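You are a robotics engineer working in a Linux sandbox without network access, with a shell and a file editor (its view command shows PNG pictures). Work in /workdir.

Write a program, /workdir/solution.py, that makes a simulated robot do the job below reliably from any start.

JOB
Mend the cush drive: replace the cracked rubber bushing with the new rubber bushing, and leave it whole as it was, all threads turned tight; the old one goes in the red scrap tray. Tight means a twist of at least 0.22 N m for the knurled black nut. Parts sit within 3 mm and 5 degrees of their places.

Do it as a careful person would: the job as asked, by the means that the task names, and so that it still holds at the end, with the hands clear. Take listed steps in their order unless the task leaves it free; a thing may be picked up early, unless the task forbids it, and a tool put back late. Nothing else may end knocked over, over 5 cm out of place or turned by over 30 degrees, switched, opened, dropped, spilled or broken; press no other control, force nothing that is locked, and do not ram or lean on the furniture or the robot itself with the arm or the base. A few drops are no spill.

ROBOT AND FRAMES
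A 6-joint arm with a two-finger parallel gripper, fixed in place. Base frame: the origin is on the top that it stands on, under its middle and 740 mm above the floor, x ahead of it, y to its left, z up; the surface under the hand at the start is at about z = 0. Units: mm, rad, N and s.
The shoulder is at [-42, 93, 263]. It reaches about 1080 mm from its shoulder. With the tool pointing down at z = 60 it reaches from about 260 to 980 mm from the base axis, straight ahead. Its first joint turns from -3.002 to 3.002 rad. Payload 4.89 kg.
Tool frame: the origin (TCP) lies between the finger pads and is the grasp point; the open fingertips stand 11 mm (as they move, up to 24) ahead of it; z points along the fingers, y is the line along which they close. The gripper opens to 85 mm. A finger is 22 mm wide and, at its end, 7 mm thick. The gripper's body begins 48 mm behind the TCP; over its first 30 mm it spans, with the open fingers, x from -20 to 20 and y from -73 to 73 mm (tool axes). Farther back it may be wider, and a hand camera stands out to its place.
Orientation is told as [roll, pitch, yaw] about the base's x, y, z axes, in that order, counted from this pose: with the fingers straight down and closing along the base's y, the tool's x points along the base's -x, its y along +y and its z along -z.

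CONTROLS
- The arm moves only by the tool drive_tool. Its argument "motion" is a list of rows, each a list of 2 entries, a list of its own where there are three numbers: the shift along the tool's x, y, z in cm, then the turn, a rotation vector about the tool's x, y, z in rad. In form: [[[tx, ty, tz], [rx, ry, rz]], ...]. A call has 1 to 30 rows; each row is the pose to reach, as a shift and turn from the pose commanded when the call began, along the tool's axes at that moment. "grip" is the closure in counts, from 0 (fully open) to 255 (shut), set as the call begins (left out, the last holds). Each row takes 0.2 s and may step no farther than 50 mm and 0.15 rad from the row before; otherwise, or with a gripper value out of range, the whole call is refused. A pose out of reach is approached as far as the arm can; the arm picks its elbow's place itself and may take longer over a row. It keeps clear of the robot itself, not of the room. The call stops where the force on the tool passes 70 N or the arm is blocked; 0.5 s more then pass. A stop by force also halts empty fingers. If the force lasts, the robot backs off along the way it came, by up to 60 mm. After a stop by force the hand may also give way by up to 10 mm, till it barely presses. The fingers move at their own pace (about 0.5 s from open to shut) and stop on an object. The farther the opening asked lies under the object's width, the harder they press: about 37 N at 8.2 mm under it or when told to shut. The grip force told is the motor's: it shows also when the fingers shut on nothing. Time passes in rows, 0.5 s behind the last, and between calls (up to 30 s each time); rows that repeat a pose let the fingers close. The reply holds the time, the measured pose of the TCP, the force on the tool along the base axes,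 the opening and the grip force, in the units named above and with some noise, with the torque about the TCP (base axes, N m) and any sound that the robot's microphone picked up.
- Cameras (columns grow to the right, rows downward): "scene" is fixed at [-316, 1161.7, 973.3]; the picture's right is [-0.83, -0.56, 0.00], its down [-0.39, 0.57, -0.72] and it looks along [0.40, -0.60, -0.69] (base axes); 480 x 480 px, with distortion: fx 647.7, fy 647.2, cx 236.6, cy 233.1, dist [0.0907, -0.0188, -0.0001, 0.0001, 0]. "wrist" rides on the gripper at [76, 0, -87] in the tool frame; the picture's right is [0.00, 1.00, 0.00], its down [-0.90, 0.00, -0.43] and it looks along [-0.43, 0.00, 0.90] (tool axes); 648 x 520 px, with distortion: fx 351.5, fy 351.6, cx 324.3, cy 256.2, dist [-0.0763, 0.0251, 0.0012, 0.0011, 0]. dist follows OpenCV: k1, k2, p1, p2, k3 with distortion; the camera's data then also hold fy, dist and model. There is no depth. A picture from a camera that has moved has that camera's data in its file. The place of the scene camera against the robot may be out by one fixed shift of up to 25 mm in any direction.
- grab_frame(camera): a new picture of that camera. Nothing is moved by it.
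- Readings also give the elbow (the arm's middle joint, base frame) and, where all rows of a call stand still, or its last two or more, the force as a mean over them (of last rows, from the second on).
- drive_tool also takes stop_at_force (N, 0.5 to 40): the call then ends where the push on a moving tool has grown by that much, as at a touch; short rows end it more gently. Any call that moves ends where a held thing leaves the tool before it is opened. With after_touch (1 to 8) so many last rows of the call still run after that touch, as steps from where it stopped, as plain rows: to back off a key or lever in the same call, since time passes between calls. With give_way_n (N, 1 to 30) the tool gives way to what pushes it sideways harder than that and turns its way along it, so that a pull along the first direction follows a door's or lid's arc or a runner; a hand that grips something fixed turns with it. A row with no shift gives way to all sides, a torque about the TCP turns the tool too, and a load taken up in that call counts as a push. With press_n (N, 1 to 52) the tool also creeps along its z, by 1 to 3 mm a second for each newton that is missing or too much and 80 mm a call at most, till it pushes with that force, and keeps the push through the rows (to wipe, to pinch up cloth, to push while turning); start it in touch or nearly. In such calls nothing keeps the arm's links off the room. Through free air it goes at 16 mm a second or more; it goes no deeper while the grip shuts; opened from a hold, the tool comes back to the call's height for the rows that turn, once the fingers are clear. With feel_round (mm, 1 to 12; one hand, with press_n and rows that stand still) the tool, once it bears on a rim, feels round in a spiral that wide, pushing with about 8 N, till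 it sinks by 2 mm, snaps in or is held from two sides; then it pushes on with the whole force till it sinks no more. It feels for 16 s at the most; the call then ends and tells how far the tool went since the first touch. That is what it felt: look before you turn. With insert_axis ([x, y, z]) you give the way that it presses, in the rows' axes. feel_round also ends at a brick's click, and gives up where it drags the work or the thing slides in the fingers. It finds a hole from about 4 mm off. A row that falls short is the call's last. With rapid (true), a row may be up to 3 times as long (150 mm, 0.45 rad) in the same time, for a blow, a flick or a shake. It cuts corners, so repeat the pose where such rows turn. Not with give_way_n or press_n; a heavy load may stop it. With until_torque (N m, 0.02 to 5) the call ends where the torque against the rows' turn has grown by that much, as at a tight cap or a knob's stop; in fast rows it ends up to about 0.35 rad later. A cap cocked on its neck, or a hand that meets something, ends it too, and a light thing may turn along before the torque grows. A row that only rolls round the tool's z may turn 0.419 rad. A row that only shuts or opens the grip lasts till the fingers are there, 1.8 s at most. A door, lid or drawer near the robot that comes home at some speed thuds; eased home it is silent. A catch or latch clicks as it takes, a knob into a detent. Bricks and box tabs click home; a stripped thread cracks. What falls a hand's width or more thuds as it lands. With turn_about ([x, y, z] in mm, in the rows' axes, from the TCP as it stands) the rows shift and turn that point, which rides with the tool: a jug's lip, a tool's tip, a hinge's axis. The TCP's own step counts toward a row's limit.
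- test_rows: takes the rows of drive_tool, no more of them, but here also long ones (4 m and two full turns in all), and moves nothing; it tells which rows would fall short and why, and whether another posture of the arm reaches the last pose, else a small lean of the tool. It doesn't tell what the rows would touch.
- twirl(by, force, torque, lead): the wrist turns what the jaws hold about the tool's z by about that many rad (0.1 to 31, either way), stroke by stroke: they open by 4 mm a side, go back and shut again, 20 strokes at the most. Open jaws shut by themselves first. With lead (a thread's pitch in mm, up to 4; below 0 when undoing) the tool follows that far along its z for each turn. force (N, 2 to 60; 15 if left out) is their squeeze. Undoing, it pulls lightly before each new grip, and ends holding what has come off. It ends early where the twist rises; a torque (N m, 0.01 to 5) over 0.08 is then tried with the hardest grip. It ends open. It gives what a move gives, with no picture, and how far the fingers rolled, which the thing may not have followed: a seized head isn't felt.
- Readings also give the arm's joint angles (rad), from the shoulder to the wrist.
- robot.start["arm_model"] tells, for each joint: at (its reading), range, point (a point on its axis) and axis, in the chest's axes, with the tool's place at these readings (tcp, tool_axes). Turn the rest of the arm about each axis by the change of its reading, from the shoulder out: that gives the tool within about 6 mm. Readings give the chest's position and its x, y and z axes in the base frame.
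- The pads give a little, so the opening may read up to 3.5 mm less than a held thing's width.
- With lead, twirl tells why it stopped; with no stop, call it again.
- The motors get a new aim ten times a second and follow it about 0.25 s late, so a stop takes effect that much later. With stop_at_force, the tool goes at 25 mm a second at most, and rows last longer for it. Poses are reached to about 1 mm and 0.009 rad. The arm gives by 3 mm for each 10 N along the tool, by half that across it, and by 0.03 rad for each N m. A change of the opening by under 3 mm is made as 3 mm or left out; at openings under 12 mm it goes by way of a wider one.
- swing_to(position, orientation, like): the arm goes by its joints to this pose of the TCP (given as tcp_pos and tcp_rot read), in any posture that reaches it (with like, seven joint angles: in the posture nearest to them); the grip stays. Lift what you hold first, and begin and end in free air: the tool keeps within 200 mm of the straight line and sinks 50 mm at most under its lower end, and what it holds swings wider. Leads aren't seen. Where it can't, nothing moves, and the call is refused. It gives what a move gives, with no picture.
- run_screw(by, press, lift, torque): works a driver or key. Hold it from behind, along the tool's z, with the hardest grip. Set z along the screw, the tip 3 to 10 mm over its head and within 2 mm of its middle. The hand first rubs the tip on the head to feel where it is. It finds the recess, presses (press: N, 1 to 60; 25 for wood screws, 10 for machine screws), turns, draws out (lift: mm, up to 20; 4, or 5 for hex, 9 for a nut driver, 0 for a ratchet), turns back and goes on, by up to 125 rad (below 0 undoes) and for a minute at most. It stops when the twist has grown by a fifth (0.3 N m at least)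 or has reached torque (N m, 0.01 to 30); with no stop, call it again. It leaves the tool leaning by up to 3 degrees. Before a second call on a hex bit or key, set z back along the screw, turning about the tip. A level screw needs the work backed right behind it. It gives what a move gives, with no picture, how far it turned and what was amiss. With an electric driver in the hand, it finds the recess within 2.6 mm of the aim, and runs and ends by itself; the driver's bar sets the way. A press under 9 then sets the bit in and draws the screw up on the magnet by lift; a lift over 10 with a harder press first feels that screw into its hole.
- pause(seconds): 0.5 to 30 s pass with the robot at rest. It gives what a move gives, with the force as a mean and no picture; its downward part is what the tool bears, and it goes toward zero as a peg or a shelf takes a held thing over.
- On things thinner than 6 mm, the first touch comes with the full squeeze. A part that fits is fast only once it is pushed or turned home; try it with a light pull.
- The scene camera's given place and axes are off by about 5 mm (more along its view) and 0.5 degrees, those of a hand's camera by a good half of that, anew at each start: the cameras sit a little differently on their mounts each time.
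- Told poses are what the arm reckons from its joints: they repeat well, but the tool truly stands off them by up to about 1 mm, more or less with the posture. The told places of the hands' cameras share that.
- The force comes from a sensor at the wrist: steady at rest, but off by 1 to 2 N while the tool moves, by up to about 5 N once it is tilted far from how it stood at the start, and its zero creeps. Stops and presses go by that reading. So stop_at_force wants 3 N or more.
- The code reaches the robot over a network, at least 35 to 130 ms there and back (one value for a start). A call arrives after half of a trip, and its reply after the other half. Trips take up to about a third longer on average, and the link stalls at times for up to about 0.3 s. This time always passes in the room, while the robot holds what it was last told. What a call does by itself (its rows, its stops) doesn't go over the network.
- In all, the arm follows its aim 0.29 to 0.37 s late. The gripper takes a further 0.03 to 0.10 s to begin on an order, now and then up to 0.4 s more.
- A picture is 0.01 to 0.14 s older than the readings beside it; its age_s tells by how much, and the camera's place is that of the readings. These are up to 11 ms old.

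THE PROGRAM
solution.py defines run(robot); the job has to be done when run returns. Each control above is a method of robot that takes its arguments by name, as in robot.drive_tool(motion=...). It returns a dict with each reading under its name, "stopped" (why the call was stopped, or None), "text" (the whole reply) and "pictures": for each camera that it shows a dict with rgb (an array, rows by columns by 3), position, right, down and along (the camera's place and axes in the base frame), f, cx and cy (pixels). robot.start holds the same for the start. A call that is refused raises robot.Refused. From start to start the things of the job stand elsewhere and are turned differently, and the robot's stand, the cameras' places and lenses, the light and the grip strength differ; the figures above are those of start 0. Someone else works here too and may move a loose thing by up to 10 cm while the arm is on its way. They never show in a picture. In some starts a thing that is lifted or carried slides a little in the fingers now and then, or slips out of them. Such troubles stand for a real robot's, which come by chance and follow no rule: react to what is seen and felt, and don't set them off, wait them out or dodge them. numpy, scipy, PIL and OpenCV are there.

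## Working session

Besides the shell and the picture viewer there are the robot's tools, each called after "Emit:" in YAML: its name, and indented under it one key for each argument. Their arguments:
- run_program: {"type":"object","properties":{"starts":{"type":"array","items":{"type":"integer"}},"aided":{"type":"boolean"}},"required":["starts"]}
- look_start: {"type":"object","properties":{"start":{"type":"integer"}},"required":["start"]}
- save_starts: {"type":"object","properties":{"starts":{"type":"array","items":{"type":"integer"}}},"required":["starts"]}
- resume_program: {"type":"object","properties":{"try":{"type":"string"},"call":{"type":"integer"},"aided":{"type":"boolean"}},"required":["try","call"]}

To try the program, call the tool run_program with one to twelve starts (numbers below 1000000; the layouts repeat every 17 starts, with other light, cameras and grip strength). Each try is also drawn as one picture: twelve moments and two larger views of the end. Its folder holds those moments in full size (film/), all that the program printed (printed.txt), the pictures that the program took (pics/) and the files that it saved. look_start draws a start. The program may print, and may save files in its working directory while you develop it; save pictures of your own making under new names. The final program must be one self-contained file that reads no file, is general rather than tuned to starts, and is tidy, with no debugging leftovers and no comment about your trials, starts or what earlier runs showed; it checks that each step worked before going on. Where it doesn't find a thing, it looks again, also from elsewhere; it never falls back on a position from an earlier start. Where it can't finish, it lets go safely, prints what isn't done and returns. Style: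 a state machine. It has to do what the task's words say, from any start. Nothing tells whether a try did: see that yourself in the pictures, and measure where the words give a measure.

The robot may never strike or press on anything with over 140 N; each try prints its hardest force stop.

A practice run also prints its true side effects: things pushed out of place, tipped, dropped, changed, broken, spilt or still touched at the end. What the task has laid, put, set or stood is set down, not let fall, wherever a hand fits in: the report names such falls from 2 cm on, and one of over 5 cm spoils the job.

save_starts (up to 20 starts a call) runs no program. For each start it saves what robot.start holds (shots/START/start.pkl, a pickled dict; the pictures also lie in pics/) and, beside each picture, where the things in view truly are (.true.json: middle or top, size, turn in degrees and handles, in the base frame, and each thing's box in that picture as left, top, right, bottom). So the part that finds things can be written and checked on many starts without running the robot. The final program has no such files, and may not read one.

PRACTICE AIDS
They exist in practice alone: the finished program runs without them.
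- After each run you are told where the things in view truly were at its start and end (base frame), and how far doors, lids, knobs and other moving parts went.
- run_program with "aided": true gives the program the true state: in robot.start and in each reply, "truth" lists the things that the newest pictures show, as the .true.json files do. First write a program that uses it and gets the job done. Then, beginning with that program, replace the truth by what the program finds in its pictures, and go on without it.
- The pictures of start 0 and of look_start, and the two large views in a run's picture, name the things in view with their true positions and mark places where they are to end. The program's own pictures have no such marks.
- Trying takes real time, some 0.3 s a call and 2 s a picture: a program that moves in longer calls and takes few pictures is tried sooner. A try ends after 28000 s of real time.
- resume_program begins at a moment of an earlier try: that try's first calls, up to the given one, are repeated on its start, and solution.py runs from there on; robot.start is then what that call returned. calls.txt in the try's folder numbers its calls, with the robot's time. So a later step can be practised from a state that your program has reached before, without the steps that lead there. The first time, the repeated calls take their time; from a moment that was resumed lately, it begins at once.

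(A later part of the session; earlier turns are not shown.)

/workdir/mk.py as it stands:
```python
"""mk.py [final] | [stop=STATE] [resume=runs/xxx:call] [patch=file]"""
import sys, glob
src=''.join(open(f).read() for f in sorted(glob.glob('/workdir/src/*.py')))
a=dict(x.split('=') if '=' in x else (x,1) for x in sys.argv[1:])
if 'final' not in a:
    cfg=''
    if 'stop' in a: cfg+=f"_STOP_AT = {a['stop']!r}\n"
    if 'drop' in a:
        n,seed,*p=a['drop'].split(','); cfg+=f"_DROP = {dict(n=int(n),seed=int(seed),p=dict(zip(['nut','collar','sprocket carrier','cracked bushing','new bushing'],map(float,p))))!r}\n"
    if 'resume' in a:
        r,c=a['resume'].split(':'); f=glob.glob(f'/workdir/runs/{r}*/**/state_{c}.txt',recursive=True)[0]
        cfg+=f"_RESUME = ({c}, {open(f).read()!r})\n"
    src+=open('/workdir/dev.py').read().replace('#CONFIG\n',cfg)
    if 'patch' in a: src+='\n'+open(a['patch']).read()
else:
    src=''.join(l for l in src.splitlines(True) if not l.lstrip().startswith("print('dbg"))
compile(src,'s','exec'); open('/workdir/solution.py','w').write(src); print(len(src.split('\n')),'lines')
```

```bash
cd /workdir && for s in 37 8; do echo "#### $s"; grep -E "^(==|--|dbg EXP|dbg pins|dbg leaning|dbg leave|[A-Z_]+ \()" runs/043_start$s/trace.txt | cut -c1-200 | awk '/carrier/,0' | tail -n +8; done
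```

```text
#### 37
dbg leaning 0.001 0.0 [ 465.9 -516.8   39. ] 1.1 77 centre [ 465.9 -517.1   18. ]
-- sprocket carrier BENCH UPRIGHT [ 465.5 -517.5] foot 0.0 yaw 30 goal BENCH tries 1 (after call 138)
-- sprocket carrier BENCH UPRIGHT [ 465.5 -517.5] foot 0.0 yaw 30 goal HOME tries 1 (after call 138)
== PICK_UP sprocket carrier (after call 138)
-- sprocket carrier HAND UPRIGHT [ 465.5 -517.5] foot 0.0 yaw 30 goal HOME tries 1 (after call 144)
== FIT sprocket carrier (after call 144)
== REVIEW sprocket carrier (after call 153)
dbg EXP sprocket carrier side -135 r 77 (119, 37.0, 22)
-- sprocket carrier LOST UPRIGHT [ 465.5 -517.5] foot 0.0 yaw 30 goal HOME tries 1 (after call 168)
== SEARCH sprocket carrier (after call 168)
dbg leaning 0.003 0.001 [ 455.7 -409.9   54.7] 23.1 -103 centre [ 457.5 -401.8   35.4]
-- sprocket carrier ASTRAY LYING [ 455.7 -409.9] foot 0.0 yaw 30 goal HOME tries 1 (after call 174)
== TAKE_LEANING sprocket carrier (after call 174)
dbg leaning 0.009 0.003 [ 455.6 -409.9   54.5] 23.1 -103 centre [ 457.5 -401.9   35.1]
dbg leaning 0.019 0.006 [ 455.5 -409.9   54.8] 23.2 -103 centre [ 457.4 -401.8   35.5]
-- sprocket carrier HAND LYING [ 455.7 -409.9] foot 0.0 yaw 30 goal BENCH tries 1 (after call 187)
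== PARK sprocket carrier (after call 187)
== REVIEW sprocket carrier (after call 192)
-- sprocket carrier LOST LYING [ 533.4 -541.1] foot 0.0 yaw 75 goal BENCH tries 2 (after call 209)
== SEARCH sprocket carrier (after call 209)
dbg leaning 0.0 0.0 [ 534.5 -541.3   39.4] 1.4 0 centre [ 534.  -541.3   18.4]
-- sprocket carrier BENCH UPRIGHT [ 534.  -541.9] foot 0.0 yaw 38 goal BENCH tries 2 (after call 218)
-- sprocket carrier BENCH UPRIGHT [ 534.  -541.9] foot 0.0 yaw 38 goal HOME tries 2 (after call 218)
== PICK_UP sprocket carrier (after call 218)
-- sprocket carrier HAND UPRIGHT [ 533.6 -542.2] foot 0.0 yaw 38 goal HOME tries 2 (after call 227)
== FIT sprocket carrier (after call 227)
== REVIEW sprocket carrier (after call 236)
dbg EXP sprocket carrier side -90 r 72 (146, 28.0, 14)
-- sprocket carrier LOST UPRIGHT [ 533.6 -542.2] foot 0.0 yaw 38 goal HOME tries 1 (after call 251)
== SEARCH sprocket carrier (after call 251)
dbg leaning 0.001 0.001 [ 413.2 -382.3   46.4] 15.1 15 centre [ 407.9 -383.8   26.1]
-- sprocket carrier ASTRAY LYING [ 413.2 -382.3] foot 0.0 yaw 38 goal HOME tries 1 (after call 257)
== TAKE_LEANING sprocket carrier (after call 257)
dbg leaning 0.009 0.003 [ 413.2 -382.3   46.2] 15.1 17 centre [ 408.  -383.8   25.9]
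dbg leaning 0.018 0.006 [ 413.2 -382.3   46.1] 15.2 16 centre [ 407.9 -383.8   25.8]
-- sprocket carrier HAND LYING [ 413.2 -382.3] foot 0.0 yaw 38 goal BENCH tries 1 (after call 270)
== PARK sprocket carrier (after call 270)
== REVIEW sprocket carrier (after call 274)
-- sprocket carrier LOST LYING [ 501.7 -529.3] foot 0.0 yaw 195 goal BENCH tries 2 (after call 291)
== SEARCH sprocket carrier (after call 291)
dbg leaning 0.0 0.0 [ 500.8 -528.2   39.5] 1.2 27 centre [ 500.4 -528.4   18.5]
-- sprocket carrier BENCH UPRIGHT [ 500.5 -529. ] foot 0.0 yaw 198 goal BENCH tries 2 (after call 299)
-- sprocket carrier BENCH UPRIGHT [ 500.5 -529. ] foot 0.0 yaw 198 goal HOME tries 2 (after call 299)
== PICK_UP sprocket carrier (after call 299)
PICK_UP (sprocket carrier): it has been moved
== RECOVER sprocket carrier (after call 304)
== REVIEW sprocket carrier (after call 307)
-- sprocket carrier LOST UPRIGHT [ 500.4 -528.9] foot 0.0 yaw 198 goal HOME tries 4 (after call 323)
== SEARCH sprocket carrier (after call 323)
dbg leaning 0.0 0.0 [ 433.9 -468.8   39.4] 1.4 -46 centre [ 433.6 -468.4   18.4]
-- sprocket carrier BENCH UPRIGHT [ 433.7 -469.1] foot 0.0 yaw 195 goal HOME tries 4 (after call 331)
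== PICK_UP sprocket carrier (after call 331)
-- sprocket carrier HAND UPRIGHT [ 433.7 -469.3] foot 0.0 yaw 195 goal HOME tries 4 (after call 338)
== FIT sprocket carrier (after call 338)
== REVIEW sprocket carrier (after call 348)
dbg EXP sprocket carrier side -135 r 77 (103, 39.0, 42)
-- sprocket carrier LOST UPRIGHT [ 433.7 -469.3] foot 0.0 yaw 195 goal HOME tries 1 (after call 363)
== SEARCH sprocket carrier (after call 363)
dbg leaning 0.043 0.023 [ 446.2 -388.5   53.9] 43.1 -139 centre [ 457.1 -379.2   38.6]
-- sprocket carrier ASTRAY LYING [ 446.2 -388.5] foot 0.0 yaw 195 goal HOME tries 1 (after call 369)
== TAKE_LEANING sprocket carrier (after call 369)
dbg leaning 0.043 0.019 [ 446.1 -388.5   53.1] 43.0 -140 centre [ 457.  -379.2   37.8]
dbg leaning 0.043 0.019 [ 446.2 -388.5   53.6] 43.1 -140 centre [ 457.1 -379.2   38.2]
-- sprocket carrier HAND LYING [ 446.2 -388.5] foot 0.0 yaw 195 goal BENCH tries 1 (after call 382)
== PARK sprocket carrier (after call 382)
== REVIEW sprocket carrier (after call 387)
-- sprocket carrier LOST LYING [ 461.8 -553.3] foot 0.0 yaw 225 goal BENCH tries 2 (after call 404)
== SEARCH sprocket carrier (after call 404)
dbg leaning 0.0 0.0 [ 462.1 -552.6   39. ] 0.7 -45 centre [ 461.9 -552.4   18. ]
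-- sprocket carrier BENCH UPRIGHT [ 461.9 -553. ] foot 0.0 yaw 219 goal BENCH tries 2 (after call 413)
-- sprocket carrier BENCH UPRIGHT [ 461.9 -553. ] foot 0.0 yaw 219 goal HOME tries 2 (after call 413)
== PICK_UP sprocket carrier (after call 413)
-- sprocket carrier HAND UPRIGHT [ 462.  -553.2] foot 0.0 yaw 219 goal HOME tries 2 (after call 420)
== FIT sprocket carrier (after call 420)
== REVIEW sprocket carrier (after call 429)
dbg EXP sprocket carrier side -135 r 71 (118, 32.0, 22)
-- sprocket carrier LOST UPRIGHT [ 462.  -553.2] foot 0.0 yaw 219 goal HOME tries 1 (after call 444)
== SEARCH sprocket carrier (after call 444)
dbg leaning 0.001 0.001 [ 446.7 -401.1   51.1] 23.2 -140 centre [ 453.1 -395.8   31.8]
-- sprocket carrier ASTRAY LYING [ 446.7 -401.1] foot 0.0 yaw 219 goal HOME tries 1 (after call 450)
== TAKE_LEANING sprocket carrier (after call 450)
dbg leaning 0.009 0.003 [ 446.7 -401.1   51.3] 23.3 -140 centre [ 453.1 -395.8   32. ]
dbg leaning 0.019 0.006 [ 446.7 -401.1   51.1] 23.2 -140 centre [ 453.1 -395.8   31.8]
-- sprocket carrier HAND LYING [ 446.7 -401.1] foot 0.0 yaw 219 goal BENCH tries 1 (after call 463)
== PARK sprocket carrier (after call 463)
== REVIEW sprocket carrier (after call 468)
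-- sprocket carrier LOST LYING [ 529.8 -537.4] foot 0.0 yaw 225 goal BENCH tries 2 (after call 485)
== SEARCH sprocket carrier (after call 485)
dbg leaning 0.0 0.0 [ 530.2 -537.    38.8] 0.6 17 centre [ 530.  -537.1   17.8]
-- sprocket carrier BENCH UPRIGHT [ 529.3 -537.3] foot 0.0 yaw 219 goal BENCH tries 2 (after call 494)
-- sprocket carrier BENCH UPRIGHT [ 529.3 -537.3] foot 0.0 yaw 219 goal HOME tries 2 (after call 494)
== PICK_UP sprocket carrier (after call 494)
-- sprocket carrier HAND UPRIGHT [ 529.4 -537.5] foot 0.0 yaw 219 goal HOME tries 2 (after call 501)
== FIT sprocket carrier (after call 501)
== REVIEW sprocket carrier (after call 510)
dbg EXP sprocket carrier side -135 r 83 (258, 21.0, 180)
-- sprocket carrier LOST UPRIGHT [ 529.4 -537.5] foot 0.0 yaw 219 goal HOME tries 1 (after call 525)
== SEARCH sprocket carrier (after call 525)
dbg leaning 0.28 0.275 [ 380.2 -508.2   17.4] 19.4 35 centre [ 374.5 -512.2   -2.4]
dbg leaning 0.093 0.062 [ 374.4 -512.9   38.1] 1.9 28 centre [ 373.8 -513.3   17.1]
-- sprocket carrier ASTRAY INVERTED [ 374.4 -512.9] foot 0.0 yaw 219 goal HOME tries 1 (after call 531)
== TAKE_BY_THE_PINS sprocket carrier (after call 531)
dbg leaning 0.092 0.068 [ 374.7 -513.8   39. ] 2.3 -16 centre [ 373.9 -513.6   18. ]
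dbg pins [[0.7, -0.02, -0.76, -0.59, 1.2, 347.47, -495.06, 38.23], [1.1, -0.06, -0.81, -2.13, 1.2, 393.34, -486.6, 36.54], [3.06, 0.01, -0.04, 2.54, 0.0, 401.77, -532.49, 35.69], [3.25, -0.04, -0.01, 
-- sprocket carrier HAND INVERTED [ 374.4 -512.9] foot 0.0 yaw 219 goal HOME tries 1 (after call 542)
== TIP_OVER sprocket carrier (after call 542)
dbg leave 1879.53 wrist -1.8
== REVIEW sprocket carrier (after call 553)
-- sprocket carrier LOST LYING [ 520.5 -546.3] foot 0.0 yaw 41 goal HOME tries 2 (after call 569)
== SEARCH sprocket carrier (after call 569)
dbg leaning 0.003 0.002 [ 506.9 -561.9   37.9] 4.0 -44 centre [ 505.8 -560.9   17. ]
-- sprocket carrier BENCH UPRIGHT [ 506.4 -562.7] foot 0.0 yaw 38 goal HOME tries 2 (after call 578)
== PICK_UP sprocket carrier (after call 578)
-- sprocket carrier HAND UPRIGHT [ 506.7 -562.5] foot 0.0 yaw 38 goal HOME tries 2 (after call 585)
== FIT sprocket carrier (after call 585)
== REVIEW sprocket carrier (after call 593)
dbg EXP sprocket carrier side -135 r 84 (247, 32.0, 163)
-- sprocket carrier LOST UPRIGHT [ 506.7 -562.5] foot 0.0 yaw 38 goal HOME tries 1 (after call 608)
== SEARCH sprocket carrier (after call 608)
dbg leaning 0.335 0.308 [ 346.2 -414.8   39.5] 78.1 128 centre [ 358.8 -431.1   35.2]
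dbg leaning 0.164 0.115 [ 361.7 -490.8   50.8] 13.1 -55 centre [ 359.  -486.9   30.4]
-- sprocket carrier ASTRAY INVERTED [ 361.7 -490.8] foot 0.0 yaw 38 goal HOME tries 1 (after call 614)
== TAKE_BY_THE_PINS sprocket carrier (after call 614)
dbg leaning 0.164 0.103 [ 361.7 -489.5   50.4] 12.3 -51 centre [ 358.8 -486.1   29.9]
dbg pins [[0.12, 0.04, -0.59, -0.74, 1.2, 336.81, -468.31, 55.4], [1.21, -0.29, -0.74, -2.08, 1.2, 382.95, -464.22, 49.68], [3.03, 0.04, 0.21, -0.7, 0.0, 336.81, -468.31, 55.4], [3.03, -0.04, -0.21, 2
-- sprocket carrier HAND INVERTED [ 361.7 -490.8] foot 0.0 yaw 38 goal HOME tries 1 (after call 624)
== TIP_OVER sprocket carrier (after call 624)
dbg leave 0.06 wrist 1.6
TIP_OVER (sprocket carrier): the part slipped out of the fingers
== RECOVER sprocket carrier (after call 629)
== REVIEW sprocket carrier (after call 632)
-- sprocket carrier LOST INVERTED [ 361.7 -490.8] foot 0.0 yaw 38 goal HOME tries 3 (after call 648)
== SEARCH sprocket carrier (after call 648)
dbg leaning 0.3 0.287 [ 702.  -209.7   45.1] 77.1 -160 centre [ 721.2 -202.6   40.4]
dbg leaning 0.364 0.321 [ 668.4 -198.6   34.5] 77.6 -152 centre [ 686.6 -189.    30. ]
dbg leaning 0.311 0.255 [324.7 -62.8  38.1] 80.1 -112 centre [332.3 -43.6  34.5]
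dbg leaning 0.116 0.093 [376.7 -16.7  44.8] 4.3 -34 centre [375.4 -15.9  23.8]
-- sprocket carrier ASTRAY INVERTED [376.7 -16.7] foot 0.0 yaw 38 goal HOME tries 3 (after call 661)
== TAKE_BY_THE_PINS sprocket carrier (after call 661)
dbg leaning 0.116 0.093 [377.6 -15.9  46.7] 4.2 1 centre [376.  -16.   25.8]
dbg pins [[3.09, 0.04, 0.06, 0.58, 0.0, 349.83, -33.86, 46.78], [3.12, -0.06, 0.04, -1.0, 0.0, 359.56, 11.77, 45.99], [3.14, 0.06, -0.04, 2.14, 0.0, 395.35, -43.62, 43.41], [3.19, -0.04, -0.06, -2.57,
-- sprocket carrier HAND INVERTED [376.7 -16.7] foot 0.0 yaw 38 goal HOME tries 3 (after call 670)
== TIP_OVER sprocket carrier (after call 670)
dbg leave 0.06 wrist -0.6
== REVIEW sprocket carrier (after call 683)
-- sprocket carrier LOST LYING [ 471.6 -515. ] foot 0.0 yaw -27 goal HOME tries 4 (after call 699)
== SEARCH sprocket carrier (after call 699)
dbg leaning 0.284 0.279 [ 495.  -533.2   20.3] 14.8 -135 centre [ 498.8 -529.4   -0. ]
dbg leaning 0.094 0.062 [ 500.3 -528.3   39.2] 1.2 60 centre [ 500.1 -528.7   18.2]
-- sprocket carrier ASTRAY INVERTED [ 500.3 -528.3] foot 0.0 yaw -27 goal HOME tries 4 (after call 705)
== TAKE_BY_THE_PINS sprocket carrier (after call 705)
dbg leaning 0.094 0.069 [ 500.6 -529.1   39.1] 1.6 -20 centre [ 500.1 -528.9   18.1]
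dbg pins [[0.1, -0.0, -0.77, -0.46, 1.2, 471.09, -514.31, 38.06], [3.01, 0.0, -0.03, 2.68, 0.0, 530.07, -543.86, 36.18], [3.01, -0.0, 0.03, -0.46, 0.0, 471.09, -514.31, 38.06], [3.01, 0.03, 0.0, 1.11,
-- sprocket carrier HAND INVERTED [ 500.3 -528.3] foot 0.0 yaw -27 goal HOME tries 4 (after call 716)
== TIP_OVER sprocket carrier (after call 716)
dbg leave 0.07 wrist 1.5
== REVIEW sprocket carrier (after call 727)
-- sprocket carrier LOST LYING [387.7 -62.4] foot 0.0 yaw -115 goal HOME tries 5 (after call 743)
== SEARCH sprocket carrier (after call 743)
dbg leaning 0.299 0.287 [ 701.8 -209.7   45.2] 77.0 -160 centre [ 721.1 -202.7   40.4]
dbg leaning 0.335 0.327 [ 680.6 -212.5   29.8] 79.5 -151 centre [ 698.7 -202.5   25.9]
dbg leaning 0.0 0.0 [392.4 -42.2  40.4] 1.7 139 centre [392.8 -42.6  19.4]
-- sprocket carrier BENCH UPRIGHT [393.1 -42.9] foot 0.0 yaw -114 goal HOME tries 5 (after call 759)
== PICK_UP sprocket carrier (after call 759)
-- sprocket carrier HAND UPRIGHT [393.1 -43.2] foot 0.0 yaw -114 goal HOME tries 5 (after call 766)
== FIT sprocket carrier (after call 766)
== REVIEW sprocket carrier (after call 775)
dbg EXP sprocket carrier side 117 r 78 (91, 43.0, 34)
#### 8
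dbg leaning 0.0 0.0 [ 580.7 -242.1   39.8] 0.5 -143 centre [ 580.9 -242.    18.8]
-- sprocket carrier BENCH UPRIGHT [ 580.9 -242. ] foot 0.0 yaw 61 goal BENCH tries 1 (after call 166)
-- sprocket carrier BENCH UPRIGHT [ 580.9 -242. ] foot 0.0 yaw 61 goal HOME tries 1 (after call 166)
== PICK_UP sprocket carrier (after call 166)
-- sprocket carrier HAND UPRIGHT [ 580.8 -241.9] foot 0.0 yaw 60 goal HOME tries 1 (after call 172)
== FIT sprocket carrier (after call 172)
== REVIEW sprocket carrier (after call 181)
dbg EXP sprocket carrier side 45 r 82 (202, 21.0, 0)
-- sprocket carrier LOST UPRIGHT [ 580.8 -241.9] foot 0.0 yaw 60 goal HOME tries 1 (after call 196)
== SEARCH sprocket carrier (after call 196)
dbg leaning 0.0 0.0 [ 593.1 -252.4   39.6] 0.7 -63 centre [ 593.  -252.1   18.6]
-- sprocket carrier BENCH UPRIGHT [ 593.2 -252.1] foot 0.0 yaw 94 goal HOME tries 1 (after call 205)
== PICK_UP sprocket carrier (after call 205)
-- sprocket carrier HAND UPRIGHT [ 593.2 -252.2] foot 0.0 yaw 94 goal HOME tries 1 (after call 213)
== FIT sprocket carrier (after call 213)
== REVIEW sprocket carrier (after call 222)
dbg EXP sprocket carrier side 45 r 70 (133, 25.0, 7)
-- sprocket carrier LOST UPRIGHT [ 593.2 -252.2] foot 0.0 yaw 94 goal HOME tries 1 (after call 237)
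== SEARCH sprocket carrier (after call 237)
dbg leaning 0.0 0.0 [ 528.3 -275.1   43.5] 9.0 55 centre [ 526.4 -277.8   22.7]
-- sprocket carrier ASTRAY LYING [ 528.3 -275.1] foot 0.0 yaw 94 goal HOME tries 1 (after call 243)
== TAKE_LEANING sprocket carrier (after call 243)
dbg leaning 0.008 0.002 [ 528.2 -275.3   44.5] 7.8 55 centre [ 526.6 -277.6   23.7]
dbg leaning 0.017 0.005 [ 528.2 -275.3   44.3] 7.5 57 centre [ 526.7 -277.6   23.5]
-- sprocket carrier HAND LYING [ 528.3 -275.1] foot 0.0 yaw 94 goal BENCH tries 1 (after call 256)
== PARK sprocket carrier (after call 256)
== REVIEW sprocket carrier (after call 261)
-- sprocket carrier LOST LYING [499.9 -85.4] foot 0.0 yaw 75 goal BENCH tries 2 (after call 278)
== SEARCH sprocket carrier (after call 278)
dbg leaning 0.0 0.0 [499.8 -86.3  39.6] 0.6 -163 centre [500.  -86.2  18.6]
-- sprocket carrier BENCH UPRIGHT [500.3 -85.7] foot 0.0 yaw 66 goal BENCH tries 2 (after call 287)
-- sprocket carrier BENCH UPRIGHT [500.3 -85.7] foot 0.0 yaw 66 goal HOME tries 2 (after call 287)
== PICK_UP sprocket carrier (after call 287)
-- sprocket carrier HAND UPRIGHT [500.5 -85.9] foot 0.0 yaw 66 goal HOME tries 2 (after call 294)
== FIT sprocket carrier (after call 294)
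FIT (sprocket carrier): the part slipped out of the fingers
== RECOVER sprocket carrier (after call 297)
== REVIEW sprocket carrier (after call 300)
-- sprocket carrier LOST UPRIGHT [500.5 -85.9] foot 0.0 yaw 66 goal HOME tries 4 (after call 316)
== SEARCH sprocket carrier (after call 316)
dbg leaning 0.0 0.0 [ 457.9 -222.4   39.5] 0.8 -144 centre [ 458.2 -222.3   18.5]
-- sprocket carrier BENCH UPRIGHT [ 458.3 -222.2] foot 0.0 yaw 65 goal HOME tries 4 (after call 325)
== PICK_UP sprocket carrier (after call 325)
-- sprocket carrier HAND UPRIGHT [ 458.1 -222.4] foot 0.0 yaw 65 goal HOME tries 4 (after call 332)
== FIT sprocket carrier (after call 332)
== REVIEW sprocket carrier (after call 341)
dbg EXP sprocket carrier side 75 r 76 (89, 42.0, 46)
-- sprocket carrier LOST UPRIGHT [ 458.1 -222.4] foot 0.0 yaw 65 goal HOME tries 1 (after call 356)
== SEARCH sprocket carrier (after call 356)
dbg leaning 0.05 0.024 [ 464.1 -264.7   56.1] 46.6 49 centre [ 454.  -276.2   41.6]
-- sprocket carrier ASTRAY LYING [ 464.1 -264.7] foot 0.0 yaw 65 goal HOME tries 1 (after call 362)
== TAKE_LEANING sprocket carrier (after call 362)
dbg leaning 0.05 0.02 [ 464.1 -264.7   56.1] 46.6 49 centre [ 454.  -276.2   41.7]
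dbg leaning 0.05 0.019 [ 464.1 -264.7   56.1] 46.6 49 centre [ 454.1 -276.2   41.7]
-- sprocket carrier HAND LYING [ 464.1 -264.7] foot 0.0 yaw 65 goal BENCH tries 1 (after call 375)
== PARK sprocket carrier (after call 375)
== REVIEW sprocket carrier (after call 380)
-- sprocket carrier LOST LYING [ 616.7 -249.5] foot 0.0 yaw 240 goal BENCH tries 2 (after call 397)
== SEARCH sprocket carrier (after call 397)
dbg leaning 0.0 0.0 [ 616.6 -249.5   39.3] 0.8 -167 centre [ 616.9 -249.5   18.3]
-- sprocket carrier BENCH UPRIGHT [ 617.2 -249.3] foot 0.0 yaw 231 goal BENCH tries 2 (after call 406)
-- sprocket carrier BENCH UPRIGHT [ 617.2 -249.3] foot 0.0 yaw 231 goal HOME tries 2 (after call 406)
== PICK_UP sprocket carrier (after call 406)
PICK_UP (sprocket carrier): it has been moved
== RECOVER sprocket carrier (after call 411)
== REVIEW sprocket carrier (after call 414)
-- sprocket carrier LOST UPRIGHT [ 616.8 -249.2] foot 0.0 yaw 231 goal HOME tries 4 (after call 430)
== SEARCH sprocket carrier (after call 430)
dbg leaning 0.0 0.0 [ 554.2 -172.5   40.1] 0.5 -96 centre [ 554.2 -172.3   19.1]
-- sprocket carrier BENCH UPRIGHT [ 554.2 -172.2] foot 0.0 yaw 233 goal HOME tries 4 (after call 438)
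== PICK_UP sprocket carrier (after call 438)
-- sprocket carrier HAND UPRIGHT [ 554.4 -172.3] foot 0.0 yaw 233 goal HOME tries 4 (after call 445)
== FIT sprocket carrier (after call 445)
== REVIEW sprocket carrier (after call 454)
dbg EXP sprocket carrier side 54 r 70 (223, 21.0, 0)
-- sprocket carrier LOST UPRIGHT [ 554.4 -172.3] foot 0.0 yaw 233 goal HOME tries 1 (after call 469)
== SEARCH sprocket carrier (after call 469)
dbg leaning 0.0 0.0 [ 637.4 -408.4   40.6] 2.7 -151 centre [ 638.3 -407.9   19.6]
-- sprocket carrier BENCH UPRIGHT [ 637.8 -408.2] foot 0.0 yaw 274 goal HOME tries 1 (after call 478)
== PICK_UP sprocket carrier (after call 478)
-- sprocket carrier HAND UPRIGHT [ 638.  -407.8] foot 0.0 yaw 274 goal HOME tries 1 (after call 487)
== FIT sprocket carrier (after call 487)
== REVIEW sprocket carrier (after call 496)
dbg EXP sprocket carrier side -13 r 71 (253, 31.0, 164)
-- sprocket carrier LOST UPRIGHT [ 638.  -407.8] foot 0.0 yaw 274 goal HOME tries 1 (after call 511)
== SEARCH sprocket carrier (after call 511)
dbg leaning 0.314 0.305 [ 606.2 -359.    12.6] 85.0 143 centre [ 622.8 -371.6   10.7]
dbg leaning 0.124 0.107 [ 667.4 -379.2   53.7] 16.2 -136 centre [ 671.7 -375.2   33.5]
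-- sprocket carrier ASTRAY INVERTED [ 667.4 -379.2] foot 0.0 yaw 274 goal HOME tries 1 (after call 517)
== TAKE_BY_THE_PINS sprocket carrier (after call 517)
dbg leaning 0.13 0.114 [ 668.1 -378.1   51.6] 14.2 -144 centre [ 672.2 -375.1   31.2]
dbg pins [[1.05, 0.31, -0.7, -1.47, 1.2, 658.25, -346.58, 52.23], [3.06, -0.08, 0.23, -2.84, 0.0, 699.16, -368.44, 57.34], [3.07, 0.08, -0.23, 0.3, 0.0, 637.8, -387.26, 41.99], [3.57, 0.24, 0.08, -1.2
TAKE_BY_THE_PINS (sprocket carrier): the part slipped out of the fingers
== RECOVER sprocket carrier (after call 527)
== REVIEW sprocket carrier (after call 530)
-- sprocket carrier LOST INVERTED [ 667.4 -379.2] foot 0.0 yaw 274 goal HOME tries 3 (after call 546)
== SEARCH sprocket carrier (after call 546)
dbg leaning 0.33 0.319 [ 609.  -322.5   13. ] 83.0 131 centre [ 622.8 -338.2   10.4]
dbg leaning 0.131 0.108 [ 665.2 -355.    56.1] 14.3 -158 centre [ 670.  -353.1   35.8]
-- sprocket carrier ASTRAY INVERTED [ 665.2 -355. ] foot 0.0 yaw 274 goal HOME tries 3 (after call 552)
== TAKE_BY_THE_PINS sprocket carrier (after call 552)
dbg leaning 0.135 0.116 [ 665.4 -354.3   52.9] 14.8 -163 centre [ 670.6 -352.7   32.6]
dbg pins [[1.15, 0.32, -0.7, -1.79, 1.2, 665.47, -321.21, 53.46], [3.06, -0.08, 0.25, 3.14, 0.0, 697.93, -354.27, 59.03], [3.07, 0.08, -0.25, -0.0, 0.0, 633.93, -353.95, 42.91], [3.63, 0.25, 0.08, -1.
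-- sprocket carrier HAND INVERTED [ 665.2 -355. ] foot 0.0 yaw 274 goal HOME tries 3 (after call 562)
== TIP_OVER sprocket carrier (after call 562)
dbg leave 2.31 wrist 1.0
TIP_OVER (sprocket carrier): the part slipped out of the fingers
== RECOVER sprocket carrier (after call 566)
== REVIEW sprocket carrier (after call 569)
-- sprocket carrier LOST INVERTED [ 665.2 -355. ] foot 0.0 yaw 274 goal HOME tries 5 (after call 585)
== SEARCH sprocket carrier (after call 585)
dbg leaning 0.283 0.277 [ 516.6 -158.8   19.6] 16.4 -79 centre [ 515.5 -153.    -0.5]
dbg leaning 0.071 0.06 [ 512.9 -151.4   39.7] 3.0 -173 centre [ 514.  -151.3   18.7]
-- sprocket carrier ASTRAY INVERTED [ 512.9 -151.4] foot 0.0 yaw 274 goal HOME tries 5 (after call 591)
== TAKE_BY_THE_PINS sprocket carrier (after call 591)
dbg leaning 0.078 0.065 [ 514.3 -151.1   39.8] 0.4 56 centre [ 514.2 -151.2   18.8]
dbg pins [[3.0, -0.0, -0.01, -1.99, 0.0, 527.8, -121.01, 37.55], [7.14, 0.0, 0.01, 1.15, 0.0, 500.69, -181.18, 37.98], [8.46, -0.01, 0.0, -0.42, 0.0, 484.16, -137.54, 37.8], [616.56, 0.0, -0.79, 1.15,
-- sprocket carrier HAND INVERTED [ 512.9 -151.4] foot 0.0 yaw 274 goal HOME tries 5 (after call 602)
== TIP_OVER sprocket carrier (after call 602)
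dbg leave 0.06 wrist -2.1
== REVIEW sprocket carrier (after call 613)
-- sprocket carrier LOST LYING [ 610.9 -322.6] foot 0.0 yaw 81 goal HOME tries 6 (after call 628)
== SEARCH sprocket carrier (after call 628)
dbg leaning 0.285 0.276 [ 618.5 -284.9   23.1] 15.2 71 centre [ 616.7 -290.1    2.8]
dbg leaning 0.072 0.06 [ 615.6 -292.    38.4] 1.3 -160 centre [ 616.  -291.8   17.4]
-- sprocket carrier ASTRAY INVERTED [ 615.6 -292. ] foot 0.0 yaw 81 goal HOME tries 6 (after call 634)
== TAKE_BY_THE_PINS sprocket carrier (after call 634)
dbg leaning 0.091 0.069 [ 616.3 -291.5   39.6] 1.0 42 centre [ 616.  -291.8   18.6]
dbg pins [[0.01, 0.01, -0.79, 1.39, 1.2, 610.57, -324.06, 38.08], [0.69, -0.02, -0.81, -1.73, 1.2, 621.95, -259.06, 37.19], [1.72, -0.02, -0.79, -0.16, 1.2, 583.76, -285.86, 37.99], [3.0, 0.01, -0.01,
-- sprocket carrier HAND INVERTED [ 615.6 -292. ] foot 0.0 yaw 81 goal HOME tries 6 (after call 645)
== TIP_OVER sprocket carrier (after call 645)
dbg leave 0.91 wrist 0.5
TIP_OVER (sprocket carrier): the part slipped out of the fingers
== RECOVER sprocket carrier (after call 650)
== REVIEW sprocket carrier (after call 653)
-- sprocket carrier LOST INVERTED [ 615.6 -292. ] foot 0.0 yaw 81 goal HOME tries 8 (after call 669)
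== SEARCH sprocket carrier (after call 669)
dbg leaning 0.308 0.301 [ 497. -104.    7.] 80.8 -40 centre [481.1 -90.7   3.6]
dbg leaning 0.098 0.074 [476.2 -37.8  45.5] 10.1 -24 centre [472.8 -36.3  24.8]
-- sprocket carrier ASTRAY INVERTED [476.2 -37.8] foot 0.0 yaw 81 goal HOME tries 8 (after call 675)
== TAKE_BY_THE_PINS sprocket carrier (after call 675)
dbg leaning 0.099 0.078 [476.4 -37.9  45.8] 10.8 -25 centre [472.8 -36.3  25.2]
dbg pins [[0.72, 0.26, -0.76, 0.84, 1.2, 458.95, -66.02, 44.58], [3.32, -0.02, 0.19, -0.55, 0.0, 448.37, -20.89, 50.03], [3.46, 0.19, 0.02, 1.03, 0.0, 458.95, -66.02, 44.58], [521.65, -0.19, -0.02, -2
TAKE_BY_THE_PINS (sprocket carrier): the part slipped out of the fingers
== RECOVER sprocket carrier (after call 685)
== REVIEW sprocket carrier (after call 688)
-- sprocket carrier LOST INVERTED [476.2 -37.8] foot 0.0 yaw 81 goal HOME tries 10 (after call 704)
== GIVE_UP sprocket carrier (after call 704)
```

View /workdir/runs/043_start8/film.png

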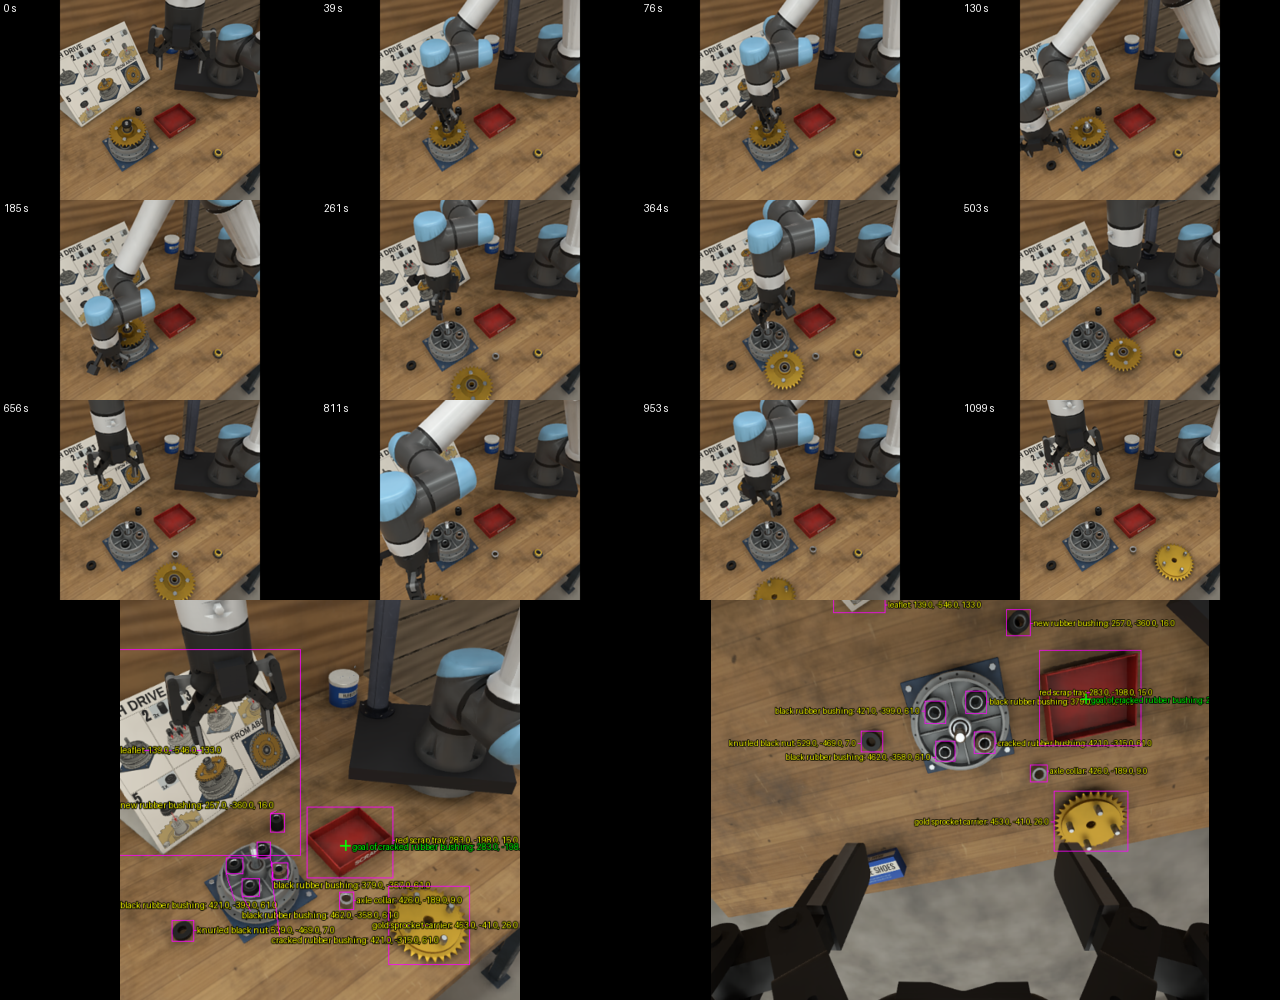

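```bash
cd /workdir && for r in "517 530" "552 569" "634 653" "675 688"; do set -- $r; awk -v a=$1 -v b=$2 '$1+0>a && $1+0<=b' runs/043_start8/trace.txt | cut -c1-260; echo; done; echo 37; awk '$1+0>614 && $1+0<=632' runs/043_start37/trace.txt | cut -c1-260
```

```text
  518 t782.2 2r {'grip': 0} p[656.1,-374.7,340.1] r[-0.004,0.0,-2.847] q2.1 F[-0.68,-0.12,0.0] T-0.01 w85.2  
  519 t784.0 5r  p[655.4,-391.2,194.0] r[-0.004,0.0,-2.847] q2.1 F[-0.4,-0.2,0.5] T-0.01 w85.2  
  520 PIC ([673.0, -374.0, 31.0], 108.0, 164)
  521 t786.0 5r  p[655.4,-391.1,194.0] r[0.004,0.002,-1.499] q0.7 F[-0.4,0.1,0.2] T0.0 w85.2  
  522 t787.1 2r  p[644.0,-356.1,184.3] r[0.004,0.002,-1.473] q0.7 F[-0.3,-0.4,0.0] T-0.01 w85.2  
  523 t789.3 7r  p[644.5,-356.6,120.5] r[0.305,-0.698,-1.473] q0.6 F[1.8,-2.0,1.0] T0.0 w85.2  
  524 t794.5 15r {'stop_at_force': 5} p[659.9,-345.7,46.1] r[0.307,-0.698,-1.473] q0.6 F[1.9,-1.9,0.8] T-0.03 w85.2 TOUCH 
  525 t795.5 1r {'stop_at_force': 20} p[658.1,-346.4,52.7] r[0.309,-0.696,-1.473] q0.6 F[2.2,-2.0,0.6] T-0.06 w85.2  
  526 t797.6 2r {'grip': 255} p[658.1,-346.4,53.5] r[0.307,-0.698,-1.473] q0.6 F[1.71,-1.91,0.69] T0.06 w71.5  
  527 t800.9 2r {'stop_at_force': 25} p[658.6,-347.1,125.0] r[0.311,-0.698,-1.475] q0.6 F[2.0,-2.0,0.8] T-0.06 w0.0 stopped in row 2: the held thing left the tool; the commanded pose is now the measured one 
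  528 t802.3 2r {'grip': 231} p[658.5,-347.0,125.0] r[0.311,-0.698,-1.475] q0.6 F[1.86,-2.06,0.58] T-0.04 w7.9  
  529 t803.4 2r  p[658.5,-347.0,164.8] r[0.311,-0.698,-1.473] q0.6 F[1.7,-2.3,0.5] T-0.01 w7.9  
  530 t805.5 7r  p[658.5,-347.1,184.1] r[-0.003,0.0,-1.471] q0.8 F[-0.2,-0.2,0.1] T-0.01 w7.9  

  553 t838.1 2r {'grip': 0} p[658.3,-355.1,339.3] r[0.002,0.0,-2.825] q2.1 F[-0.36,-0.32,-0.13] T-0.01 w84.8  
  554 t839.9 5r  p[651.3,-360.6,196.0] r[0.002,0.0,-2.825] q2.1 F[-0.2,0.0,-0.2] T-0.01 w84.8  
  555 PIC ([671.0, -352.0, 33.0], 92.0, 162)
  556 t841.7 4r  p[651.4,-360.4,195.8] r[0.001,-0.002,-1.822] q1.1 F[-0.3,0.0,0.0] T0.0 w84.8  
  557 t842.8 2r  p[648.5,-326.7,184.0] r[0.002,-0.002,-1.787] q1.1 F[-0.4,-0.4,-0.2] T0.0 w84.8  
  558 t844.9 7r  p[649.0,-326.5,121.2] r[0.325,-0.695,-1.792] q1.0 F[2.1,-2.7,0.5] T-0.09 w84.8  
  559 t850.1 15r {'stop_at_force': 5} p[667.4,-319.8,47.8] r[0.333,-0.694,-1.796] q1.0 F[2.3,-2.0,0.4] T-0.09 w85.2 TOUCH 
  560 t851.1 1r {'stop_at_force': 20} p[665.5,-321.4,54.2] r[0.332,-0.695,-1.796] q1.0 F[1.9,-2.3,0.3] T-0.1 w84.8  
  561 t852.4 2r {'grip': 255} p[665.2,-320.8,54.8] r[0.327,-0.693,-1.791] q1.0 F[1.43,-2.51,0.83] T-0.07 w71.5  
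  562 t856.8 2r {'stop_at_force': 25} p[665.1,-320.9,144.6] r[0.323,-0.691,-1.791] q1.0 F[2.1,-2.2,-4.7] T-0.12 w71.2  
  563 t858.9 7r  p[664.6,-320.5,164.8] r[0.0,0.0,-1.789] q1.1 F[-0.5,-0.3,-5.2] T-0.01 w71.2  
  564 t863.6 19r  p[562.8,-120.4,174.5] r[0.002,0.0,-1.606] q1.1 F[-0.5,-0.4,-5.2] T-0.01 w71.2  
  565 t864.7 2r  p[562.8,-120.5,174.5] r[0.002,-0.002,-1.525] q1.0 F[-0.4,-0.2,-5.3] T-0.01 w71.2  
  566 t867.5 11r  p[564.5,-152.0,124.1] r[0.002,1.171,-1.523] q0.3 F[0.3,4.3,-2.4] T0.07 w0.0 stopped in row 10: the held thing left the tool; the commanded pose is now the measured one 
  567 t868.9 2r {'grip': 231} p[564.5,-151.8,124.0] r[-0.003,1.171,-1.525] q0.3 F[0.5,4.3,-2.43] T0.1 w7.9  
  568 t870.0 2r  p[564.5,-151.9,163.6] r[-0.002,1.171,-1.525] q0.3 F[0.8,4.5,-2.7] T0.11 w7.9  
  569 t872.9 11r  p[564.7,-151.8,183.9] r[0.0,0.002,-1.527] q1.0 F[-0.4,-0.1,-0.5] T-0.01 w7.9  

  635 t975.5 2r {'grip': 0} p[599.1,-307.8,340.0] r[-0.004,-0.002,-2.84] q2.1 F[-0.32,-0.31,-0.44] T0.0 w84.8  
  636 t977.6 7r  p[614.3,-292.8,178.0] r[-0.004,-0.002,-2.84] q2.1 F[-0.4,-0.3,0.3] T0.0 w84.8  
  637 PIC ([616.0, -291.0, 21.0], -99.0, 180)
  638 t979.2 2r  p[614.7,-292.9,184.5] r[-0.004,-0.002,-2.84] q2.1 F[-0.3,-0.1,-0.4] T-0.02 w84.8  
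  639 t982.3 12r  p[614.5,-292.8,184.2] r[-0.001,-0.002,1.43] q-2.1 F[-0.6,-0.3,-0.3] T0.0 w84.8  
  640 t983.4 2r  p[611.4,-323.8,184.0] r[-0.002,-0.001,1.393] q-2.1 F[-0.2,0.0,-0.1] T0.0 w84.8  
  641 t985.8 8r  p[611.8,-323.7,108.3] r[0.008,-0.785,1.391] q-2.5 F[-0.4,3.0,-1.6] T-0.09 w84.8  
  642 t991.1 15r {'stop_at_force': 5} p[610.2,-325.4,31.3] r[0.009,-0.784,1.391] q-2.5 F[-0.1,1.8,-1.5] T-0.1 w85.2 TOUCH 
  643 t992.1 1r {'stop_at_force': 20} p[609.7,-324.3,39.0] r[0.009,-0.784,1.391] q-2.5 F[-0.2,2.9,-1.5] T-0.08 w84.8  
  644 t994.1 2r {'grip': 255} p[609.9,-324.8,39.2] r[0.012,-0.785,1.389] q-2.5 F[-0.48,3.12,0.73] T-0.06 w71.2  
  645 t998.4 2r {'stop_at_force': 25} p[610.0,-323.8,128.3] r[0.016,-0.785,1.384] q-2.5 F[0.0,2.9,-6.9] T-0.08 w71.2  
  646 t1000.8 8r  p[610.2,-323.7,149.1] r[0.0,-0.003,1.381] q-2.1 F[-0.2,-0.5,-5.0] T-0.01 w71.2  
  647 t1006.9 26r  p[467.5,-43.8,173.9] r[0.002,0.0,1.683] q-2.1 F[-0.4,-0.5,-5.4] T-0.02 w71.2  
  648 t1009.2 8r  p[467.4,-43.9,173.5] r[-0.003,-0.001,-0.969] q0.5 F[-0.4,0.1,-5.2] T-0.02 w71.2  
  649 t1012.1 11r  p[486.3,-71.2,122.5] r[-0.016,1.201,-0.983] q0.1 F[1.0,3.5,-7.5] T0.35 w69.6  
  650 t1013.9 17r {'stop_at_force': 5} p[486.4,-71.0,104.4] r[-0.014,1.201,-0.981] q0.1 F[0.8,3.8,-2.7] T0.34 w52.0 TOUCH 
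  651 t1015.2 2r {'grip': 75} p[486.2,-70.9,103.3] r[-0.005,1.201,-0.974] q0.1 F[0.92,3.3,-2.71] T0.32 w60.4  
  652 t1016.4 2r  p[486.0,-70.6,142.2] r[-0.007,1.199,-0.974] q0.1 F[0.9,3.2,-2.9] T0.3 w60.4  
  653 t1019.3 11r  p[486.2,-71.0,183.8] r[0.004,0.002,-0.972] q0.5 F[-0.3,-0.2,-0.5] T-0.02 w60.4  

  676 t1051.6 2r {'grip': 0} p[475.4,-58.0,339.4] r[-0.002,-0.002,-2.56] q2.1 F[-0.29,-0.59,-0.12] T-0.02 w85.2  
  677 t1053.4 5r  p[485.4,-41.9,185.0] r[-0.002,-0.002,-2.56] q2.1 F[-0.2,-0.3,0.8] T0.0 w85.2  
  678 PIC ([473.0, -36.0, 25.0], 149.0, 171)
  679 t1056.4 10r  p[485.5,-42.0,185.0] r[0.0,-0.002,0.923] q-1.3 F[-0.5,-0.2,-0.1] T0.0 w85.2  
  680 t1057.5 2r  p[470.7,-71.1,184.1] r[0.0,-0.003,0.836] q-1.3 F[-0.1,-0.3,0.0] T-0.01 w85.2  
  681 t1059.9 8r  p[470.6,-71.6,113.2] r[0.253,-0.763,0.843] q-2.0 F[0.2,2.9,-1.4] T-0.08 w85.2  
  682 t1065.2 15r {'stop_at_force': 5} p[457.8,-65.7,36.3] r[0.251,-0.761,0.843] q-2.0 F[0.2,2.1,-1.1] T-0.11 w85.2 TOUCH 
  683 t1066.3 1r {'stop_at_force': 20} p[458.0,-65.6,43.7] r[0.253,-0.761,0.843] q-2.0 F[0.1,3.0,-1.9] T-0.12 w85.2  
  684 t1067.6 2r {'grip': 255} p[458.9,-65.7,44.2] r[0.25,-0.761,0.847] q-2.0 F[-0.31,3.09,1.13] T-0.03 w71.5  
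  685 t1070.7 2r {'stop_at_force': 25} p[458.7,-65.9,102.6] r[0.257,-0.757,0.843] q-2.0 F[0.5,2.7,-1.8] T-0.05 w0.0 stopped in row 2: the held thing left the tool; the commanded pose is now the measured one 
  686 t1072.0 2r {'grip': 231} p[458.7,-65.9,102.4] r[0.257,-0.757,0.843] q-2.0 F[0.34,2.74,-1.73] T-0.07 w7.9  
  687 t1073.2 2r  p[458.9,-65.9,142.2] r[0.255,-0.757,0.843] q-2.0 F[0.1,2.9,-2.0] T-0.1 w7.9  
  688 t1075.5 8r  p[459.0,-66.1,184.3] r[0.0,0.002,0.845] q-1.3 F[0.1,-0.4,-0.2] T-0.02 w7.9  

37
  615 t913.5 2r {'grip': 0} p[380.1,-451.4,340.2] r[0.003,0.004,2.986] q2.1 F[-0.37,-0.45,-0.26] T-0.01 w85.2  
  616 t915.1 5r  p[369.8,-501.7,190.2] r[0.002,0.002,2.986] q2.0 F[-0.4,-0.4,0.0] T0.0 w85.2  
  617 PIC ([359.0, -488.0, 32.0], -40.0, 163)
  618 t917.8 8r  p[369.9,-501.6,190.2] r[0.0,0.0,-0.707] q-0.5 F[-0.2,-0.7,-0.3] T-0.01 w85.2  
  619 t918.9 2r  p[346.3,-480.0,183.8] r[0.0,0.0,-0.735] q-0.5 F[0.0,-1.2,0.1] T0.0 w85.2  
  620 t920.7 6r  p[346.6,-479.1,123.6] r[0.045,-0.588,-0.738] q-0.6 F[-1.7,-0.1,0.1] T0.08 w85.2  
  621 t925.7 15r {'stop_at_force': 5} p[336.2,-466.2,50.6] r[0.047,-0.586,-0.74] q-0.7 F[-1.7,-0.2,-0.2] T0.05 w85.2 TOUCH 
  622 t926.7 1r {'stop_at_force': 20} p[337.4,-467.8,57.8] r[0.045,-0.587,-0.738] q-0.7 F[-1.4,0.1,-0.4] T0.04 w85.2  
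  623 t928.6 2r {'grip': 255} p[336.5,-469.1,60.7] r[0.054,-0.595,-0.74] q-0.7 F[-1.16,-1.32,6.29] T0.07 w71.2  
  624 t932.9 2r {'stop_at_force': 25} p[337.0,-468.1,147.2] r[0.047,-0.585,-0.739] q-0.7 F[-1.4,-0.1,-5.6] T0.07 w71.2  
  625 t934.8 6r  p[337.1,-468.1,167.7] r[0.004,-0.003,-0.74] q-0.5 F[-0.5,-0.3,-4.9] T-0.01 w71.2  
  626 t939.2 18r  p[370.5,-245.7,158.8] r[0.0,0.0,-0.468] q-0.5 F[-0.3,-0.8,-4.8] T-0.01 w71.2  
  627 t943.5 18r  p[402.2,-33.4,174.7] r[0.003,0.002,0.049] q-0.5 F[-0.1,-0.4,-5.4] T-0.02 w71.2  
  628 t945.6 7r  p[402.7,-33.3,174.2] r[-0.004,0.002,-2.045] q1.5 F[-0.6,-0.3,-5.0] T-0.01 w71.2  
  629 t948.2 11r  p[386.4,-65.1,122.1] r[0.0,1.166,-2.049] q0.4 F[0.2,0.8,1.3] T-0.05 w0.0 stopped in row 10: the held thing left the tool; the commanded pose is now the measured one 
  630 t949.5 2r {'grip': 231} p[386.3,-64.8,122.3] r[0.002,1.166,-2.047] q0.4 F[0.12,0.77,1.31] T-0.06 w7.9  
  631 t950.5 2r  p[386.3,-64.7,162.2] r[0.003,1.164,-2.047] q0.4 F[0.5,0.4,0.9] T-0.01 w7.9  
  632 t953.2 10r  p[386.6,-65.1,184.1] r[0.0,-0.002,-2.045] q1.4 F[-0.4,-0.2,-0.6] T-0.01 w7.9  
```

```bash
cd /workdir && python3 mk.py
```

```text
1799 lines
```

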